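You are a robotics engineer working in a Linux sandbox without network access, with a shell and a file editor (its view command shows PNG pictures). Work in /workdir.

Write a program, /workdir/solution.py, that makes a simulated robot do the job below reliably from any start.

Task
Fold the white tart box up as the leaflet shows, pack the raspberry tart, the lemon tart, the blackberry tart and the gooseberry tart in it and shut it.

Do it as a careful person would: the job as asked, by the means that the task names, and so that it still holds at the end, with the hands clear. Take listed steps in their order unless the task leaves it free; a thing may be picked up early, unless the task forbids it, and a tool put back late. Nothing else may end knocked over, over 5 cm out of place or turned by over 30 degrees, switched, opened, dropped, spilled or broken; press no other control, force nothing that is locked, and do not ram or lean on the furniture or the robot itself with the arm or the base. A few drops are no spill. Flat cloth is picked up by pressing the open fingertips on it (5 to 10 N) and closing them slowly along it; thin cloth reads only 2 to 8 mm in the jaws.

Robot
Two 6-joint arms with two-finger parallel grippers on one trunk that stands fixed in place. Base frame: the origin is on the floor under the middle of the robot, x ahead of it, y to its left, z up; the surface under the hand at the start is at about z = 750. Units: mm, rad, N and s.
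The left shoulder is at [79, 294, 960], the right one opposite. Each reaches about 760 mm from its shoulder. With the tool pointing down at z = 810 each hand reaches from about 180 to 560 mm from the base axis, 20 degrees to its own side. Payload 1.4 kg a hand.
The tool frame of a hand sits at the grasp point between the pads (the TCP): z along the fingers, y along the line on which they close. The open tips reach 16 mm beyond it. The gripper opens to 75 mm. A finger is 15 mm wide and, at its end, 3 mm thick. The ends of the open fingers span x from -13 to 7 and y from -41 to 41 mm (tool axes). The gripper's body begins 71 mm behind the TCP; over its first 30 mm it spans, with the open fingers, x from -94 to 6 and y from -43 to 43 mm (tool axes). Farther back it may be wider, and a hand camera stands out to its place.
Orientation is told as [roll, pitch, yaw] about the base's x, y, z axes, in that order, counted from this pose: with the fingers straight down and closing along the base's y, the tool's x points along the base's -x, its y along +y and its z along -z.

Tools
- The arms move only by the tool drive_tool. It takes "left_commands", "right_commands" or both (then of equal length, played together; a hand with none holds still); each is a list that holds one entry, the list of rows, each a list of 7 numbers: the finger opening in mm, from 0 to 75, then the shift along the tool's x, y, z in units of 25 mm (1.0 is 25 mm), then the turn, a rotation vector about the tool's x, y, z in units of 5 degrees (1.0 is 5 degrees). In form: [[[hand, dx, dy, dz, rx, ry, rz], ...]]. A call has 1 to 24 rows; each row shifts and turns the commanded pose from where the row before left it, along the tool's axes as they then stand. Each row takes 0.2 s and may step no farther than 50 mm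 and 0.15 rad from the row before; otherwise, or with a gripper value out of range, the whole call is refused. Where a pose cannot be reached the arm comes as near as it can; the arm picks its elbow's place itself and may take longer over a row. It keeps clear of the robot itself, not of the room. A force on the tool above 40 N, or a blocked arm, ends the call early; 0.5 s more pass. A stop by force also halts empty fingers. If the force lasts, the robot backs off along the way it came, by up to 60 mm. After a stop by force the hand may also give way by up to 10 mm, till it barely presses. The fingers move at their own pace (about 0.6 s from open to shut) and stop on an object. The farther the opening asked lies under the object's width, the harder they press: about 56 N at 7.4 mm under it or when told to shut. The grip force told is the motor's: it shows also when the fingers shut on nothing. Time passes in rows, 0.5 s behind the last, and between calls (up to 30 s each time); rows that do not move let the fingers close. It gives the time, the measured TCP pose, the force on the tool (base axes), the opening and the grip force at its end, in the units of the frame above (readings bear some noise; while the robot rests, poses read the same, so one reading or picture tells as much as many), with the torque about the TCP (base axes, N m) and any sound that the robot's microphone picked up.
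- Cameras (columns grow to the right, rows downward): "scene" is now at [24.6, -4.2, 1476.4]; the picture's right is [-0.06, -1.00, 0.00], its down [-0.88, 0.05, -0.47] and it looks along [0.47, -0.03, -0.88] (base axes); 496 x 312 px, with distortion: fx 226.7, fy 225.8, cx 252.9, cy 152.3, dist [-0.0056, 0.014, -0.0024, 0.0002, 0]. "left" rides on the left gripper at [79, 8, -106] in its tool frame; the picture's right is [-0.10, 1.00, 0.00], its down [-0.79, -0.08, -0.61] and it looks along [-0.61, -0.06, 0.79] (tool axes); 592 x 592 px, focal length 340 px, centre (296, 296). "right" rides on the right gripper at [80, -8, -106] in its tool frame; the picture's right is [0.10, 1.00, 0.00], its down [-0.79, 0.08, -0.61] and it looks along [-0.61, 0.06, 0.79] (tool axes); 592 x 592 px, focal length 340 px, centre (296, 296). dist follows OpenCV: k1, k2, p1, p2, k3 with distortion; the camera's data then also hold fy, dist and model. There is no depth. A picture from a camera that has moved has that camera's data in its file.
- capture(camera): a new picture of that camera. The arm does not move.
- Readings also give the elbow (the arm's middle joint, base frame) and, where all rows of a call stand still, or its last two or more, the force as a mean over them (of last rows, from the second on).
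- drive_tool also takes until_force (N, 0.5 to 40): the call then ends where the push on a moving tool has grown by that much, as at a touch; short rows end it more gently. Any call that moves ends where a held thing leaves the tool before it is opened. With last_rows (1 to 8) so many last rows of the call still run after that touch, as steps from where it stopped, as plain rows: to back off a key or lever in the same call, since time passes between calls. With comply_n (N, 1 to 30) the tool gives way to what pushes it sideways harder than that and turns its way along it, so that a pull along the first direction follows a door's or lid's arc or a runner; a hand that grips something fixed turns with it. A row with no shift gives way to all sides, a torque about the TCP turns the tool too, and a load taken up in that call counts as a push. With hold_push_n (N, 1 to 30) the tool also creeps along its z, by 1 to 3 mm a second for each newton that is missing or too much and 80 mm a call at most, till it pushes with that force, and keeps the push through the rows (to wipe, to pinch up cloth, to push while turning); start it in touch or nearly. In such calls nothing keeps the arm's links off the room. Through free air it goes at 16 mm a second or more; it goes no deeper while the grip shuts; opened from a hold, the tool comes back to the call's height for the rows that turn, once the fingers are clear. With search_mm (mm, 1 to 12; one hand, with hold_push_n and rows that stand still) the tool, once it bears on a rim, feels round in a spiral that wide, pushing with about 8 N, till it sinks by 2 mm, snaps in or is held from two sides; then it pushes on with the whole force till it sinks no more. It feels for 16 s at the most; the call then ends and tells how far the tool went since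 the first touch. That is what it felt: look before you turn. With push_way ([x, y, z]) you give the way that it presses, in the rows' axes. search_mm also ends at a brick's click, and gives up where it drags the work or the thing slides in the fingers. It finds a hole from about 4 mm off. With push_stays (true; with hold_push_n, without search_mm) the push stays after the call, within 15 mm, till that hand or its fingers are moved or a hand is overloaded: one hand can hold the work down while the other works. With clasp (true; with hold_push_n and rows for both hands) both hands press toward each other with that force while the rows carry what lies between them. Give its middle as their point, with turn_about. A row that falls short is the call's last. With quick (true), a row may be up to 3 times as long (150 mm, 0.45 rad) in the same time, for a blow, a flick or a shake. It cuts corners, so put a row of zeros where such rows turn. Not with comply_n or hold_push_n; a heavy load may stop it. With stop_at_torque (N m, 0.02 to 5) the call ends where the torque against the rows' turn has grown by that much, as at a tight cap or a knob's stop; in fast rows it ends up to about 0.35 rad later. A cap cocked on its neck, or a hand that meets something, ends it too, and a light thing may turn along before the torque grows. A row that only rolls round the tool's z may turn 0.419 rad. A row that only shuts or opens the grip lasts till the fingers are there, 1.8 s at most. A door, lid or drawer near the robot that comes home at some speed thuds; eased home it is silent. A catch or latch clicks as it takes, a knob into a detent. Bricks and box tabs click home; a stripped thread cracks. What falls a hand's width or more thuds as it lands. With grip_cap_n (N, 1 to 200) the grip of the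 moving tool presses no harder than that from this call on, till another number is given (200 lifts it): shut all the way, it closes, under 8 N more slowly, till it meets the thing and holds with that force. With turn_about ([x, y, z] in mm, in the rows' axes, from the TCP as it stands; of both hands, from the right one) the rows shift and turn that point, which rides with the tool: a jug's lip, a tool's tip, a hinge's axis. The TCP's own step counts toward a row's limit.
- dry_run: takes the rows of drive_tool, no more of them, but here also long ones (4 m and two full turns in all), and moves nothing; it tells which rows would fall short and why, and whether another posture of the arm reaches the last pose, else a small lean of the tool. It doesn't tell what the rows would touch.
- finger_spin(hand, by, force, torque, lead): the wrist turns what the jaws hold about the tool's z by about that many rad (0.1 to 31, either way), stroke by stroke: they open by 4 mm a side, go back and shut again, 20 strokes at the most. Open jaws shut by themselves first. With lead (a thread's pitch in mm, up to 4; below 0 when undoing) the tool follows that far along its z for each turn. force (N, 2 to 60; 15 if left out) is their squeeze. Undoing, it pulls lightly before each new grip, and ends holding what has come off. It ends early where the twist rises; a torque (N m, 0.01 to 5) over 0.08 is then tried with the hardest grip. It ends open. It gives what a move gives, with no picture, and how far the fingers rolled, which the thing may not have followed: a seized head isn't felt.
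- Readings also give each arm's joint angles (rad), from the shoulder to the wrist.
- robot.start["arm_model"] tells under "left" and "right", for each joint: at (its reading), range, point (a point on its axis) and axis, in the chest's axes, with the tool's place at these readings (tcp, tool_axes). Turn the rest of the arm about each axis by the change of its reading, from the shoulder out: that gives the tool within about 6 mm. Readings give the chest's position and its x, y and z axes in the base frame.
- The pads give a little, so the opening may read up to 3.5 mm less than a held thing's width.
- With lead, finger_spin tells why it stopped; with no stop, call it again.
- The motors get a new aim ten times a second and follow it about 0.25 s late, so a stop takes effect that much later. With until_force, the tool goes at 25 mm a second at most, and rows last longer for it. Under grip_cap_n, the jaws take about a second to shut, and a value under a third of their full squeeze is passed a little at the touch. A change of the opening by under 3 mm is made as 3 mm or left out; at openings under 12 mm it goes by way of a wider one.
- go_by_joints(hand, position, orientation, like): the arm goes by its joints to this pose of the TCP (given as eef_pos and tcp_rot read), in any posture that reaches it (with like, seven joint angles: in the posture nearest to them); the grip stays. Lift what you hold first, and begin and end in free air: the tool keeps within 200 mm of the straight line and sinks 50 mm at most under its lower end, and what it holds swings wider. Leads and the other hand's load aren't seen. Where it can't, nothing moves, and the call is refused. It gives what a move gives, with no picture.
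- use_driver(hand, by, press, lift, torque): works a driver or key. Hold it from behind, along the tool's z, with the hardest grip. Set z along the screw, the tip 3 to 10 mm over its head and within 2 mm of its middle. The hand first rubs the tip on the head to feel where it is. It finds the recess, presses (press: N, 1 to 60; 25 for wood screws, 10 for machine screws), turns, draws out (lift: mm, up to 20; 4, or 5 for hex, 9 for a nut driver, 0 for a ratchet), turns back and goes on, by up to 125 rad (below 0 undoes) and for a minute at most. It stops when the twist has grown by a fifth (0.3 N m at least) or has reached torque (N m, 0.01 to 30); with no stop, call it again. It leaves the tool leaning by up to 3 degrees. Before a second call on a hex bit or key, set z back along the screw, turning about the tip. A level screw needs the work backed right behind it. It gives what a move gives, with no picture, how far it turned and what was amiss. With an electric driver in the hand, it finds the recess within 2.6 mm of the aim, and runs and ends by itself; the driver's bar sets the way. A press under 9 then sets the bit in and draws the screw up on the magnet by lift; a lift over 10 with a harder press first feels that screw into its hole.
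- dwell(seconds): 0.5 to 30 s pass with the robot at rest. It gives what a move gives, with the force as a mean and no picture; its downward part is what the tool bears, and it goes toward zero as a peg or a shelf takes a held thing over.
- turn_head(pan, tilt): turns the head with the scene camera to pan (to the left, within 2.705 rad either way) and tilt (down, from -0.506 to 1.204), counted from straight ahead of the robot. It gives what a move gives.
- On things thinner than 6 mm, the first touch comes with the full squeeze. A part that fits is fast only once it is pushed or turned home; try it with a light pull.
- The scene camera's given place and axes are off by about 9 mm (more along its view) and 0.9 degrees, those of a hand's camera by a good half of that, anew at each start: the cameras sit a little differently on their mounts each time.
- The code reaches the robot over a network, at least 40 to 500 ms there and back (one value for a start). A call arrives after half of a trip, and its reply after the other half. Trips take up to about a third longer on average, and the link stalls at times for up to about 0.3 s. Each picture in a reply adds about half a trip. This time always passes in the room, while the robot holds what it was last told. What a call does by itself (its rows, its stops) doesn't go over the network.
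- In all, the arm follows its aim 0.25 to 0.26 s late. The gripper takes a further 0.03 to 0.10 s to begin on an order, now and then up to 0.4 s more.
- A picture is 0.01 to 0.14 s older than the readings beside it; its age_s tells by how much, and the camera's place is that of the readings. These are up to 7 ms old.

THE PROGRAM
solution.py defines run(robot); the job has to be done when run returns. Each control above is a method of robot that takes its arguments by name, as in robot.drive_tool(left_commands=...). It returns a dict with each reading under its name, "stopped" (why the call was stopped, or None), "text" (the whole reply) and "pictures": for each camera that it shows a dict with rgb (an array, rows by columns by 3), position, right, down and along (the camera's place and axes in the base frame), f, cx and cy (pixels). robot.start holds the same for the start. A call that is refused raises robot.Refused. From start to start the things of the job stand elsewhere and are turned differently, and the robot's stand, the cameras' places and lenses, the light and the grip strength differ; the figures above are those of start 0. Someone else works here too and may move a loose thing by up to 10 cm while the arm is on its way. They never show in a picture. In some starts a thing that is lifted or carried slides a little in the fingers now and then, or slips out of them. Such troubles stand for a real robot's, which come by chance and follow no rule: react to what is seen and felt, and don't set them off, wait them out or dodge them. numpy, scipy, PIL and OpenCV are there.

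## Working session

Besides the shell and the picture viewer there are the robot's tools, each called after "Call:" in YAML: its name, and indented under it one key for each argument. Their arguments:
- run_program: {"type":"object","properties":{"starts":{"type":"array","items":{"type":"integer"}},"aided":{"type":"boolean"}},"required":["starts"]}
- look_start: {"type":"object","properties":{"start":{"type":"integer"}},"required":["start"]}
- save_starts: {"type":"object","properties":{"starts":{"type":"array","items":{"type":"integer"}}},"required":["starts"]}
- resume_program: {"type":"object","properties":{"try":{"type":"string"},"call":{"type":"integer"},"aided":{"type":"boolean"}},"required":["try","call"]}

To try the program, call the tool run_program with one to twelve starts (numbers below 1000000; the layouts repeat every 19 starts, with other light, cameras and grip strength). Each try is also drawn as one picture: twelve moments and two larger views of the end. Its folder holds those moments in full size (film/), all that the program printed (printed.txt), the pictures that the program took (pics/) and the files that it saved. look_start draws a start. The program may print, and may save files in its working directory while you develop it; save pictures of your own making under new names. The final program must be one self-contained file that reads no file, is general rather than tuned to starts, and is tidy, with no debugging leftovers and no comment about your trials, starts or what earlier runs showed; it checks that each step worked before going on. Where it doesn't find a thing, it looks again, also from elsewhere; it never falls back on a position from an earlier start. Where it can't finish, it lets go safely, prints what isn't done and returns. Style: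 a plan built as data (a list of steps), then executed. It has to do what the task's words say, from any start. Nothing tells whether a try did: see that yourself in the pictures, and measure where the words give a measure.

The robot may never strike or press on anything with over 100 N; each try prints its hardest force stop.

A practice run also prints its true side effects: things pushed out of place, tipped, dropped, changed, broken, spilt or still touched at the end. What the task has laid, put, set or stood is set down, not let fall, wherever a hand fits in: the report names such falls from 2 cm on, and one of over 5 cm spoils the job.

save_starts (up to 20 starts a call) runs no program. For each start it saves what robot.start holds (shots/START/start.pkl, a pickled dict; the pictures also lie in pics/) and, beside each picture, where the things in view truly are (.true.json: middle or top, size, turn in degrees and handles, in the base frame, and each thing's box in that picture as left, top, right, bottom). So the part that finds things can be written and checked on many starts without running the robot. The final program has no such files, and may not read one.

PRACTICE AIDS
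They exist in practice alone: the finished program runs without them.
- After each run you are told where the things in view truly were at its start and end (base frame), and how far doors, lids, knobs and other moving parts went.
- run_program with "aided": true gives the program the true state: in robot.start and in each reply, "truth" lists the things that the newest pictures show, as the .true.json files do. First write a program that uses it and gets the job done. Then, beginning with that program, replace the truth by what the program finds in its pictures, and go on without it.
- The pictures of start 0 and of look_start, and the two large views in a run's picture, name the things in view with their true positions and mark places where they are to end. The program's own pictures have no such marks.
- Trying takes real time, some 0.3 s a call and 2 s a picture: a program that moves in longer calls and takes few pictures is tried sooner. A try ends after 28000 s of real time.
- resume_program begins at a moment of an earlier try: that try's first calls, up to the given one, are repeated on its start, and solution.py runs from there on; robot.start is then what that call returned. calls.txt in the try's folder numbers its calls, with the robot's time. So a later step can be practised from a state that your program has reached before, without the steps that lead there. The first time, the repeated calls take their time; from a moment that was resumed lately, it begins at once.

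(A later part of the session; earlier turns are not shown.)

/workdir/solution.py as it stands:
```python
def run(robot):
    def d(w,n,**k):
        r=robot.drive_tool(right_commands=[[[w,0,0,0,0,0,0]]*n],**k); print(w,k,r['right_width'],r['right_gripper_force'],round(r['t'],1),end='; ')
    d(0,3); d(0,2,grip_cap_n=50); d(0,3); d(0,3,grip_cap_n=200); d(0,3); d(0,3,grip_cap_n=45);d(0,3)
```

```bash
cd /workdir; wc -l fin/*; cat b.py devf.py
```

```text
   238 fin/1_chain.py
   137 fin/2_card.py
   323 fin/3_vision.py
   110 fin/4_room.py
   126 fin/5_arm.py
   252 fin/6_rig.py
   214 fin/7_holds.py
   616 fin/8_steps.py
    74 fin/9_plan.py
  2090 total
"""b.py [final] [upto=N] [RUN STEP]: builds solution.py from fin/ (+ dev hooks, + checkpoint)"""
import sys,glob,base64
A=sys.argv[1:]; s='\n\n'.join(open(f).read() for f in sorted(glob.glob('fin/[0-9]*.py')))
if 'final' not in A:
    s+='\n\n'+open('devf.py').read()
    for a in [a for a in A if '=' in a]: s+=f"\nUPTO={a[5:]}\n"; A.remove(a)
    if A:
        f=sorted(glob.glob(f'runs/{A[0]}*/ck_{int(A[1]):02d}_*.pkl'))[-1]; print(f)
        s+=f"\nRESUME={base64.b64encode(open(f,'rb').read())!r}\n"
open('solution.py','w').write(s); compile(s,'s','exec')
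# ===== DEV HOOKS (not part of the final program)
import pickle, io, base64, builtins, time, traceback
builtins.DEVG = globals(); RESUME = None; UPTO = 99; DEV = {'n': 0, 'A': {}, 'B': None, 'T': {}, 'step': 0}
np.set_printoptions(linewidth=200, suppress=True, precision=1)
SHORT = {'right side': 'NS', 'left side': 'FS', 'right front ear': 'NFe', 'left front ear': 'FFe', 'right back ear': 'NBe', 'left back ear': 'FBe',
         'front wall': 'FW', 'wall top': 'WT', 'inner wall': 'IW', 'back wall': 'BW', 'lid': 'LID', 'right lid wing': 'NW', 'left lid wing': 'FWg', 'lid flap': 'FL'}
MINE = {'NS': 'near side', 'FS': 'far side', 'NFe': 'near front ear', 'FFe': 'far front ear', 'NBe': 'near back ear', 'FBe': 'far back ear', 'FW': 'front wall', 'WT': 'wall top', 'IW': 'inner wall', 'BW': 'back wall', 'LID': 'lid', 'NW': 'near wing', 'FWg': 'far wing', 'FL': 'flap'}
INV = {v: k for k, v in MINE.items()}
def say(*a):
    with open('log.txt', 'a') as f: print(*a, file=f)
def I(v): return str(np.round(v).astype(int).tolist()).replace(' ', '')
def learn(r):
    for t in r.get('truth', []):
        n = t['name']
        if n == 'white tart box': DEV['B'] = t
        elif 'now' in t and n[15:] in SHORT: DEV['A'][SHORT[n[15:]]] = t['now']
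        elif n.endswith(' tart') or 'sheet' in n: DEV['T'][n.split()[0]] = t
def tframe():
    b = DEV['B']; return b and Frame(b['centre'][0], b['centre'][1], b['yaw'] % 360 - 180)
def tstate():
    b = DEV['B']
    return (f"B{I(tframe().values)}" + (f"z{b['centre'][2]:.0f}" if b['centre'][2] > 753 else '') + ' ' + ' '.join(f"{k}{v:.0f}" for k, v in sorted(DEV['A'].items()) if abs(v) >= 1.5)) if b else ''
def dump(o):
    with open('rec.pkl', 'ab') as f: pickle.dump(o, f)
_call = Rig.call
def call(self, control, **kw):
    _call(self, control, **kw); DEV['n'] += 1; r = self.reply; learn(r)
    dump(dict(n=DEV['n'], control=control, r={k: v for k, v in r.items() if k != 'pictures'}))
    extra = [l for l in r['text'].split('\n') if 'heard' in l or 'out of reach' in l]
    if r['stopped'] or extra: say(f"!#{DEV['n']}", (r['stopped'] or '')[:110], *extra)
    if control == 'dwell': say(f" #{DEV['n']} dwell", tstate())
Rig.call = call
_go = Rig.go
def go(self, hand, *a, **kw):
    try: _go(self, hand, *a, **kw)
    finally:
        r = self.reply; g, w = self.goal(hand), self.where(hand)
        say(f" #{DEV['n']} {hand[0]} g{I(g.tip)} e{I(w.tip - g.tip)} w{w.width:.1f} G{r[hand + '_gripper_force']:.0f} F{I(np.array(r[hand + '_contact_force']) @ self.box.rotation)}", tstate())
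Rig.go = go
Rig.note_gap = lambda self, hand, gap: gap < 10 and say('! travel gap', hand, round(gap))
_view = Rig.view
def view(self, camera):
    v = _view(self, camera); DEV['view'] = v
    dump(dict(n=DEV['n'], control='view', camera=camera, png=cv2.imencode('.png', v.rgb)[1], focal=v.focal, centre=v.centre, pose=v.pose, hidden=np.packbits(v.hidden), backed=np.packbits(v.backed),
              usual=self.tints.get(camera), box=self.box.values, angles=self.shape.angles, B=DEV['B'], A=dict(DEV['A']), T=dict(DEV['T']), step=DEV['step']))
    return v
Rig.view = view
_locate = locate
def locate(view, box, shape, reach, swing, unsure):
    dump(dict(n=DEV['n'], control='locate', args=(reach, swing, unsure)))
    try: f = _locate(view, box, shape, reach, swing, unsure)
    except Trouble: say(f"? #{DEV['n']} locate failed r{reach}", tstate()); raise
    t = tframe()
    say(f"= #{DEV['n']} {'scene' if view.size[0] < 500 else 'hand'} r{reach} share{f.share:.2f} len{f.length:.0f} moved{I(f.box.values - box.values)}", f"err{I(f.box.values - t.values)} cam{I(f.pose[0] - view.pose[0])}" if t else I(f.box.values),
        *[f"{INV[k]}={f.shape[k]:.0f}/{DEV['A'].get(INV[k], -99):.0f}" for k in INV if k in unsure or (t and abs(f.shape[k] - DEV['A'].get(INV[k], f.shape[k])) > 6)])
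    return f
locate.__globals__['locate'] = locate
def traced(name, text):
    f = globals()[name]
    def g(*a, **k):
        t = time.process_time(); o = f(*a, **k); t = time.process_time() - t
        say(f"* {name}", text(o, *a, **k), f"{t:.0f}s" if t > 3 else ''); return o
    globals()[name] = g
def otext(rig, o):
    d = o.detail; d = d[0] if isinstance(d, tuple) else d; d = getattr(d, 'grip', d)
    return f"{o.hand} comfort{rig.comfort([rig.box], [o])[0, 0]:.0f} cost{o.cost:.0f} " + (f"{d.name} al{d.along:.0f} lean{d.lean:.0f} f{d.flip}" if isinstance(d, Grip) else f"z{I(o.poses[-1].rotation[:, 2] * 100)} x{I(o.poses[-1].rotation[:, 0] * 100)} at{I(o.poses[-1].tip)}")
traced('choose', lambda o, rig, *a: otext(rig, o))
traced('take_side_to', lambda o, rig, *a: otext(rig, o))
traced('best_route', lambda o, rig, *a: otext(rig, o))
traced('beside', lambda o, rig, options, busy, part=slice(None): otext(rig, o) + f" gap{gap_between(arm_balls(rig, o)[part], arm_balls(rig, busy).reshape(-1, 4)).min():.0f}")
traced('best_place', lambda o, rig, demands, hint, *a: f"{I(rig.box.values)}->{I(o.values)} hint{hint} worth{I([rig.worth([o], d).max() for d in demands])} space{free_space(rig, [o], ON_TABLE)[0]:.0f}")
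traced('fit_errors', lambda o, arms, guess: f"moved{I(o.values - guess.values)} " + (f"err{(o.values - tframe().values).round(1)} " if DEV['B'] else '') + ' '.join(f"{a.hand} n{len(a.sightings)} rms{np.sqrt(np.mean(a.misfits(a.errors, o)[15:] ** 2)):.1f} tips{a.tips is not None}" for a in arms))
traced('find_tarts', lambda o, rig, v: ' '.join(f"{k[0]}{I(p[:2] - DEV['T'][k]['centre'][:2]) if k in DEV['T'] else I(p[:2])}" for k, p in rig.tarts.items()) + f" sheet{rig.sheet is not None and I(rig.sheet[:2])}")
traced('spot_tart', lambda o, rig, hand, name, near, reach: f"{name} moved{I((o - near)[:2])} " + (f"err{I(rig.box.world(o)[:2] - DEV['T'][name]['centre'][:2])} inbox{I(tframe().local(DEV['T'][name]['centre']))}" if name in DEV['T'] else ''))
_CLS = {k: v for k, v in globals().items() if isinstance(v, type) and v.__module__ == Rig.__module__}
class _P(pickle.Pickler):
    def persistent_id(s, o): return 'robot' if o is DEV.get('robot') else None
    def reducer_override(s, o):
        if isinstance(o, type) and _CLS.get(o.__name__) is o: return eval, (f"__import__('builtins').DEVG['_CLS']['{o.__name__}']",)
        return NotImplemented
def checkpoint(rig, i):
    import zlib
    r = copy(rig); r.reply = {k: v for k, v in rig.reply.items() if k != 'pictures'}; r.last_views = {}
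    for h, v in rig.last_views.items():
        v = copy(v); v.rgb = v.tint = v.tone = None; v.dark = v.backed = v.hidden; r.last_views[h] = v
    f = io.BytesIO(); _P(f).dump((r, {k: v for k, v in DEV.items() if k not in ('robot', 'view')}))
    open(f"ck_{i:02d}_{DEV['n']}.pkl", 'wb').write(zlib.compress(f.getvalue()))
_carry_out = carry_out
def carry_out(rig, step):
    i = DEV['step'] = PLAN0.index(step); checkpoint(rig, i); say(f"== {i} {step.name} #{DEV['n']} t{rig.reply['t']:.0f}", tstate())
    return _carry_out(rig, step)
_print = print
def print(*a, **k):
    if 'file' not in k: say('!!', *a)
    _print(*a, **k)
_run, _Rig, PLAN0 = run, Rig, list(PLAN)
def run(robot):
    import zlib
    DEV['robot'] = robot; learn(robot.start); g = globals(); first = 0
    if RESUME:
        class U(pickle.Unpickler):
            def persistent_load(s, pid): return robot
        rig, d = U(io.BytesIO(zlib.decompress(base64.b64decode(RESUME)))).load(); DEV.update(d); rig.__dict__.setdefault('clicks', 0); first = d['step']
    else: rig = Rig(robot)
    PLAN[:] = PLAN0[first:UPTO]; g['Rig'] = lambda r: rig
    try: _run(robot)
    except Exception: say('!! CRASH', traceback.format_exc()[-900:])
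    finally: g['Rig'] = _Rig
    if UPTO < len(PLAN0): DEV['step'] = UPTO; checkpoint(rig, UPTO)
    say(f"== end #{DEV['n']} t{rig.reply['t']:.0f}", tstate())
```

```bash
cd /workdir; cat fin/1_chain* fin/2_card*
```

```text
"""Folds the tart box as its leaflet shows, packs the four tarts in it and shuts the lid. Units: mm, N, s."""
import re
from collections import namedtuple
from contextlib import suppress
from copy import copy
from itertools import permutations, product

import cv2
import numpy as np
from scipy.ndimage import distance_transform_edt, map_coordinates
from scipy.optimize import least_squares
from scipy.spatial.transform import Rotation

HANDS = ("left", "right")
OTHER = {"left": "right", "right": "left"}
TABLE = 750.0
CARD = 3.0
DOWN = np.diag([-1.0, 1.0, -1.0])
TIP = np.array([1.0, 0.0, 16.0])
CAMERA = np.array([79.0, 0.0, -122.0])
EX, EY, EZ = np.eye(3)


class Trouble(Exception):
    """Something has not gone as it should."""


# ---------------------------------------------------------------- poses and kinematics


def turn(vector):
    """The rotation matrix of a rotation vector."""
    x, y, z = vector
    angle = np.sqrt(x * x + y * y + z * z)
    if angle < 1e-9:
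        return np.eye(3)
    k = np.array([[0, -z, y], [z, 0, -x], [-y, x, 0]]) / angle
    return np.eye(3) + np.sin(angle) * k + (1 - np.cos(angle)) * k @ k


def about(axis, degrees):
    return turn(np.asarray(axis, float) * np.radians(degrees))


def rotvec(matrix):
    return Rotation.from_matrix(matrix).as_rotvec()


def orthonormal(matrix):
    u, _, vt = np.linalg.svd(matrix)
    return u @ vt


def sin(degrees):
    return np.sin(np.radians(degrees))


def cos(degrees):
    return np.cos(np.radians(degrees))


def attitude(yaw, lean=0.0):
    """A hand that points down. At yaw 0 it closes along Y with its camera at -X; lean lowers the camera's side."""
    return about(EZ, yaw) @ about(EY, -lean) @ DOWN


def hand_balls(width):
    """The hand as balls (x, y, z, radius) in the tool frame."""
    finger = [(1, 1, 12, 4), (-3, 2, 0, 7), (-1, 4, -16, 7), (-16, 4, -14, 8), (-2, 6, -34, 9), (-22, 7, -32, 10),
              (-38, 7, -36, 9), (-3, 10, -54, 10), (-28, 10, -54, 12), (-56, 10, -54, 11), (-84, 10, -60, 11)]
    balls = [(x, side * (y + width / 2), z, radius) for x, y, z, radius in finger for side in (-1, 1)]
    balls += [(x, y, -80, 17) for x in (-10, -44, -78) for y in (-28, 0, 28)]
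    balls += [(-44, 0, z, 31) for z in (-112, -140, -168)] + [(15, 0, -122, 9), (45, 0, -120, 9), (79, 0, -112, 21)]
    return np.array(balls, float)


def gap_between(a, b):
    """The least distance between two sets of balls."""
    apart = np.linalg.norm(a[..., :, None, :3] - b[..., None, :, :3], axis=-1)
    return (apart - a[..., :, None, 3] - b[..., None, :, 3]).min((-1, -2))


class Frame:
    """A place on the table: x, y and the turn in degrees."""

    def __init__(self, x, y, yaw):
        self.values = np.array([x, y, yaw], float)
        self.origin, self.rotation = np.array([x, y, TABLE]), about(EZ, yaw)

    def world(self, points):
        return np.asarray(points, float) @ self.rotation.T + self.origin

    def local(self, points):
        return (np.asarray(points, float) - self.origin) @ self.rotation

    def distance(self, other):
        """About how far a corner of the box goes from one place to the other."""
        change = self.values - other.values
        return np.hypot(*change[:2]) + 2 * abs(change[2])


WORLD = Frame(0, 0, 0)


class Pose:
    """The middle of the finger tips, the hand's rotation, its opening and the force that it pushes with."""

    def __init__(self, tip, rotation, width=0.0, push=(0, 0, 0)):
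        self.tip, self.rotation = np.array(tip, float), rotation
        self.width, self.push = float(width), np.array(push, float)

    def but(self, tip=None, width=None, push=None, shift=(0, 0, 0)):
        return Pose(np.add(self.tip if tip is None else tip, shift), self.rotation,
                    self.width if width is None else width, self.push if push is None else push)

    def back(self, length):
        """The same pose, drawn back along the fingers."""
        return self.but(shift=-length * self.rotation[:, 2])

    def toward(self, other, share):
        rotation = self.rotation @ turn(rotvec(self.rotation.T @ other.rotation) * share)
        return Pose(self.tip + (other.tip - self.tip) * share, rotation,
                    self.width + (other.width - self.width) * share, self.push + (other.push - self.push) * share)

    def seen_from(self, frame, own):
        """This pose of the frame own, told in another frame."""
        change = frame.rotation.T @ own.rotation
        return Pose(frame.local(own.world(self.tip)), change @ self.rotation, self.width, change @ self.push)

    def balls(self):
        """The hand, and the wrist whichever way it is bent."""
        balls = np.r_[hand_balls(self.width + 3), [(-44, 0, -168, 48)]]
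        balls[:, :3] = (balls[:, :3] - TIP) @ self.rotation.T + self.tip
        return balls


def read_pose(reply, hand):
    rotation = Rotation.from_euler("xyz", reply[hand + "_tcp_rot"]).as_matrix() @ DOWN
    return np.array(reply[hand + "_eef_pos"], float), rotation


class Chain:
    """The kinematics of one arm as its motors read it."""

    JOINTS = [0, 1, 3, 4, 5, 6]
    # The give of each joint in rad per N m: in its motor, which the readings show, and behind it, which they don't.
    GIVE = np.array([1 / 300] * 3 + [1 / 11] * 3)
    HIDDEN_GIVE = np.array([0.0012, 0.0012, 0.0016, 0.0065, 0.0065, 0.0065])
    # How far friction lets each joint trail its command.
    FRICTION = np.array([0.0005, 0.003, 0.003, 0.008, 0.009, 0.009])

    def __init__(self, start, hand):
        model = start["arm_model"][hand]
        axes, origin = np.array(start["chest axes"]).T, np.array(start["chest position"])
        self.at = np.array(model["at"])[self.JOINTS]
        self.limits = np.array(model["range"])[self.JOINTS]
        self.limits[2, 0] = 0.4
        self.points = np.array(model["point"])[self.JOINTS] @ axes.T + origin
        self.axes = np.array(model["axis"])[self.JOINTS] @ axes.T
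        self.axes /= np.linalg.norm(self.axes, axis=1)[:, None]
        self.skews = np.cross(np.eye(3), self.axes[:, None])
        self.tcp = axes @ np.array(model["tcp"]) + origin
        self.tool = orthonormal(axes @ np.array(model["tool_axes"]).T)

    def forward(self, q):
        """TCP position and rotation, and each joint's point and axis, for one posture or many."""
        angles = (q - self.at)[..., None, None]
        turns = np.eye(3) + np.sin(angles) * self.skews + (1 - np.cos(angles)) * (self.skews @ self.skews)
        rotation, shift = np.eye(3), np.zeros(3)
        points, axes = np.empty(q.shape + (3,)), np.empty(q.shape + (3,))
        for i in range(6):
            points[..., i, :], axes[..., i, :] = rotation @ self.points[i] + shift, rotation @ self.axes[i]
            rotation = rotation @ turns[..., i, :, :]
            shift = points[..., i, :] - rotation @ self.points[i]
        return rotation @ self.tcp + shift, rotation @ self.tool, points, axes

    def step(self, q, to):
        """The TCP's shift and turn from one posture to another, in the tool's axes."""
        (start, end), (axes, rotation) = self.forward(np.array([q, to]))[:2]
        return np.r_[(end - start) @ axes, rotvec(axes.T @ rotation)]

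    def inverse(self, position, rotation, q):
        """The joint angles near q for a TCP pose, or None."""
        q = np.array(q, float)
        for _ in range(25):
            p, r, points, axes = self.forward(q)
            miss = np.r_[(position - p) / 200, rotvec(rotation @ r.T)]
            if np.abs(miss).max() < 2e-4:
                return q
            jac = np.r_[np.cross(axes, p - points).T / 200, axes.T]
            step = np.linalg.solve(jac.T @ jac + 1e-4 * np.eye(6), jac.T @ miss)
            q += step * min(1.0, 0.5 / np.abs(step).max())
            q[2] = max(q[2], 0.3)
        return None

    def postures(self, positions, rotations):
        """The joint angles for many TCP poses at once, in closed form."""
        tcp, tool, points, axes = self.forward(np.zeros(6))
        side = axes[0, 2]
        centre = np.array([points[5, 0], points[0, 1], points[5, 2]])
        upper, fore, last = points[2] - points[1], points[3] - points[2], centre[2] - points[3, 2]
        wrist = positions + rotations @ (tool.T @ (centre - tcp))
        out = wrist - points[0]
        azimuth = np.arctan2(out[..., 1], out[..., 0])
        c, s = np.cos(azimuth)[..., None], np.sin(azimuth)[..., None]
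        ahead, up = c * rotations[..., 0, :] + s * rotations[..., 1, :], rotations[..., 2, :]
        sideways = side * (c * rotations[..., 1, :] - s * rotations[..., 0, :])
        pitch = np.arctan2(ahead[..., 2], up[..., 2]) % (2 * np.pi)
        roll = np.arctan2(up[..., 0] * np.sin(pitch) - ahead[..., 0] * np.cos(pitch),
                          ahead[..., 1] * np.cos(pitch) - up[..., 1] * np.sin(pitch))
        roll = (np.pi - side * (np.pi / 2 + roll)) % (2 * np.pi) - np.pi
        far = np.hypot(out[..., 0], out[..., 1]) - last * np.sin(pitch) - (points[1, 0] - points[0, 0])
        high = wrist[..., 2] - last * np.cos(pitch) - points[1, 2]
        a, b = np.hypot(upper[0], upper[2]), np.hypot(fore[0], fore[2])
        bend = np.arccos(np.clip((far ** 2 + high ** 2 - a * a - b * b) / (2 * a * b), -1, 1))
        shoulder = np.arctan2(far, high) - np.arctan2(b * np.sin(bend), a + b * np.cos(bend))
        elbow = bend - np.arctan2(fore[0], fore[2])
        swing = np.arccos(np.clip(sideways[..., 2], -1, 1))
        return np.stack([azimuth * side, shoulder, elbow, pitch - shoulder - elbow, swing, roll], -1)

    def room(self, q):
        """How far the joints are from their nearest stop, or from the stretched elbow."""
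        return np.minimum(q - self.limits[:, 0], self.limits[:, 1] - q).min(-1)

    def effort(self, q, push):
        """The joints' torques with which the finger tips push with this force."""
        position, rotation, points, axes = self.forward(q)
        return np.cross(axes, position + rotation @ TIP - points) @ push / 1000

    def weight(self, q):
        """The torque of the links' weight on each joint."""
        _, rotation, points, axes = self.forward(q)
        centres = [points[1:3].mean(0), points[2:4].mean(0), points[4], points[5] + rotation[:, 2] * 45]
        torque = np.zeros(6)
        for centre, mass, last in zip(centres, (1.5, 1.0, 0.8, 0.75), (2, 3, 4, 6)):
            arm = centre - points[:last]
            torque[:last] += mass * 9.81e-3 * (arm[:, 0] * axes[:last, 1] - arm[:, 1] * axes[:last, 0])
        return torque
# ---------------------------------------------------------------- the card
# The box frame has its origin on the table under the middle of the base, Y toward the double front wall and
# Z up; the far side is at +X. All measures are those of the flat blank.


def oblong(x0, x1, y0, y1):
    return [(x0, y0), (x1, y0), (x1, y1), (x0, y1)]


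def edge_samples(polygon, step=4.0):
    """Points along a convex polygon in the middle of the card, and their normals out of it."""
    corners = np.c_[polygon, np.full(len(polygon), CARD / 2)]
    samples = []
    for a, b in zip(corners, np.roll(corners, -1, 0)):
        length = np.linalg.norm(b - a)
        if length >= 8:
            normal = np.cross(b - a, EZ) / length
            normal *= np.sign(normal @ (a - corners.mean(0)))
            shares = np.linspace(2, length - 2, max(2, int(length / step))) / length
            samples += [(a + (b - a) * share, normal) for share in shares]
    return np.array(samples)


def half_planes(polygon):
    """The edges of a convex polygon as eight rows (normal, distance), some of them twice."""
    corners = np.array(polygon, float)
    normals = (np.roll(corners, -1, 0) - corners) @ [[0, -1], [1, 0]]
    normals /= np.linalg.norm(normals, axis=1)[:, None] * np.sign(normals[0] @ (corners[0] - corners.mean(0)))
    return np.resize(np.c_[normals, (normals * corners).sum(1)], (8, 3))


class Panel:
    """A stiff part of the card: the panel that it hangs on, the middle of its crease and the way out from it."""

    def __init__(self, parent, hinge, out, *pieces):
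        self.parent, self.hinge, self.out = parent, np.r_[hinge, CARD / 2], np.r_[out, 0.0]
        self.axis, self.pieces = np.cross(self.out, EZ), [np.array(piece, float) for piece in pieces]
        self.length = max(((piece - hinge) @ out).max() for piece in self.pieces)
        self.samples = np.concatenate([edge_samples(piece) for piece in pieces])


def make_panels():
    front_ear = np.array([(89.5, 88), (134, 88), (134, 127), (124, 147.2), (89.5, 147.2)])
    back_ear = np.array([(89.5, -88), (134, -88), (134, -124), (124, -144.6), (89.5, -144.6)])
    wing = np.array([(81.5, -147), (90, -148.7), (97, -153), (110, -168), (123, -192), (123, -291), (81.5, -308.5)])
    inner_wall = [(-84, 147.3), (84, 147.3), (81.3, 193.6), (-81.3, 193.6)]
    tabs = oblong(-62, -32.5, 193.6, 196.4), oblong(32.5, 62, 193.6, 196.4)
    panels = {
        "base": Panel(None, (0, 0), (0, 0), oblong(-86.5, 86.5, -91.7, 91.6)),
        "front wall": Panel("base", (0, 91.6), (0, 1), oblong(-86.5, 86.5, 91.6, 140.5)),
        "wall top": Panel("front wall", (0, 140.5), (0, 1), oblong(-84, 84, 140.5, 147.3)),
        "inner wall": Panel("wall top", (0, 147.3), (0, 1), inner_wall, *tabs),
        "back wall": Panel("base", (0, -91.7), (0, -1), oblong(-86.5, 86.5, -140.8, -91.7)),
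        "lid": Panel("back wall", (0, -140.8), (0, -1), oblong(-81.5, 81.5, -314, -140.8)),
        "flap": Panel("lid", (0, -314), (0, -1), [(-76, -314), (76, -314), (66, -355), (-66, -355)]),
    }
    for name, x in (("far", 1), ("near", -1)):
        side = f"{name} side"
        panels[side] = Panel("base", (86.5 * x, 0), (x, 0), oblong(86.5 * x, 135.6 * x, -88, 88))
        panels[f"{name} front ear"] = Panel(side, (110 * x, 88), (0, 1), front_ear * [x, 1])
        panels[f"{name} back ear"] = Panel(side, (110 * x, -88), (0, -1), back_ear * [x, 1])
        panels[f"{name} wing"] = Panel("lid", (81.5 * x, -240), (x, 0), wing * [x, 1])
    return panels


PANELS = make_panels()
SIDES = ("far side", "near side")
PIECES = [name for name, panel in PANELS.items() for _ in panel.pieces]
PIECE_EDGES = np.array([half_planes(piece) for panel in PANELS.values() for piece in panel.pieces])
OWNERS = np.array([name for name, panel in PANELS.items() for _ in panel.samples])


def family(name):
    """A panel and all that hang on it."""
    return [name] + [kin for child, panel in PANELS.items() if panel.parent == name for kin in family(child)]


def rest_after(angle):
    """The angle that a crease springs back to when it has been held at this one."""
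    return max(0.0, 0.64 * (angle - 12))


class Shape:
    """The card with its creases at given angles in degrees."""

    def __init__(self, angles):
        self.angles = {name: float(angles.get(name, 0.0)) for name in PANELS}
        self.places = {"base": (np.eye(3), np.zeros(3))}
        for name, panel in PANELS.items():
            if panel.parent:
                rotation, shift = self.places[panel.parent]
                fold = about(panel.axis, self.angles[name])
                self.places[name] = rotation @ fold, rotation @ (panel.hinge - fold @ panel.hinge) + shift

    def __getitem__(self, name):
        return self.angles[name]

    def but(self, changes):
        return Shape({**self.angles, **changes})

    def point(self, name, flat):
        """Where a point of the flat blank has got to."""
        rotation, shift = self.places[name]
        return np.asarray(flat, float) @ rotation.T + shift

    def shaded(self, eye):
        """The panels that turn a steep outer face to this point. In the table's light such a face may look like wood."""
        return [name for name, (rotation, shift) in self.places.items()
                if (eye - shift) @ rotation[:, 2] < 0 and rotation[2, 2] > -0.5 and name != "inner wall"]

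    def solids(self, names):
        """The corners of the two faces of each piece of these panels."""
        for name in names:
            for piece in PANELS[name].pieces:
                yield [self.point(name, np.c_[piece, np.full(len(piece), z)]) for z in (0.0, CARD)]

    def edges(self):
        """For all edge samples: the point, the way out of the panel and the panel's normal."""
        parts = [(self.point(name, panel.samples[:, 0]), panel.samples[:, 1] @ self.places[name][0].T,
                  np.tile(self.places[name][0][:, 2], (len(panel.samples), 1))) for name, panel in PANELS.items()]
        return [np.concatenate(part) for part in zip(*parts)]

    def motion(self, crease, points, owners):
        """How points of the card move for a degree more at a crease."""
        panel = PANELS[crease]
        way = np.cross(self.places[crease][0] @ panel.axis, points - self.point(crease, panel.hinge))
        return np.radians(way) * np.isin(owners, family(crease))[:, None]

    def gap(self, balls, skip=()):
        """The least distance of balls from the table and from the panels that are not skipped."""
        kept = [i for i, name in enumerate(PIECES) if name not in skip]
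        rotations, shifts = map(np.array, zip(*(self.places[PIECES[i]] for i in kept)))
        local = (balls[..., None, :, :3] - shifts[:, None]) @ rotations
        edges = PIECE_EDGES[kept]
        beside = (local[..., :2] @ edges[..., :2].transpose(0, 2, 1) - edges[:, None, :, 2]).max(-1)
        apart = np.hypot(np.maximum(beside, 0), np.maximum(np.abs(local[..., 2] - CARD / 2) - CARD / 2, 0))
        return (np.minimum(apart.min(-2), balls[..., 2]) - balls[..., 3]).min(-1)
```

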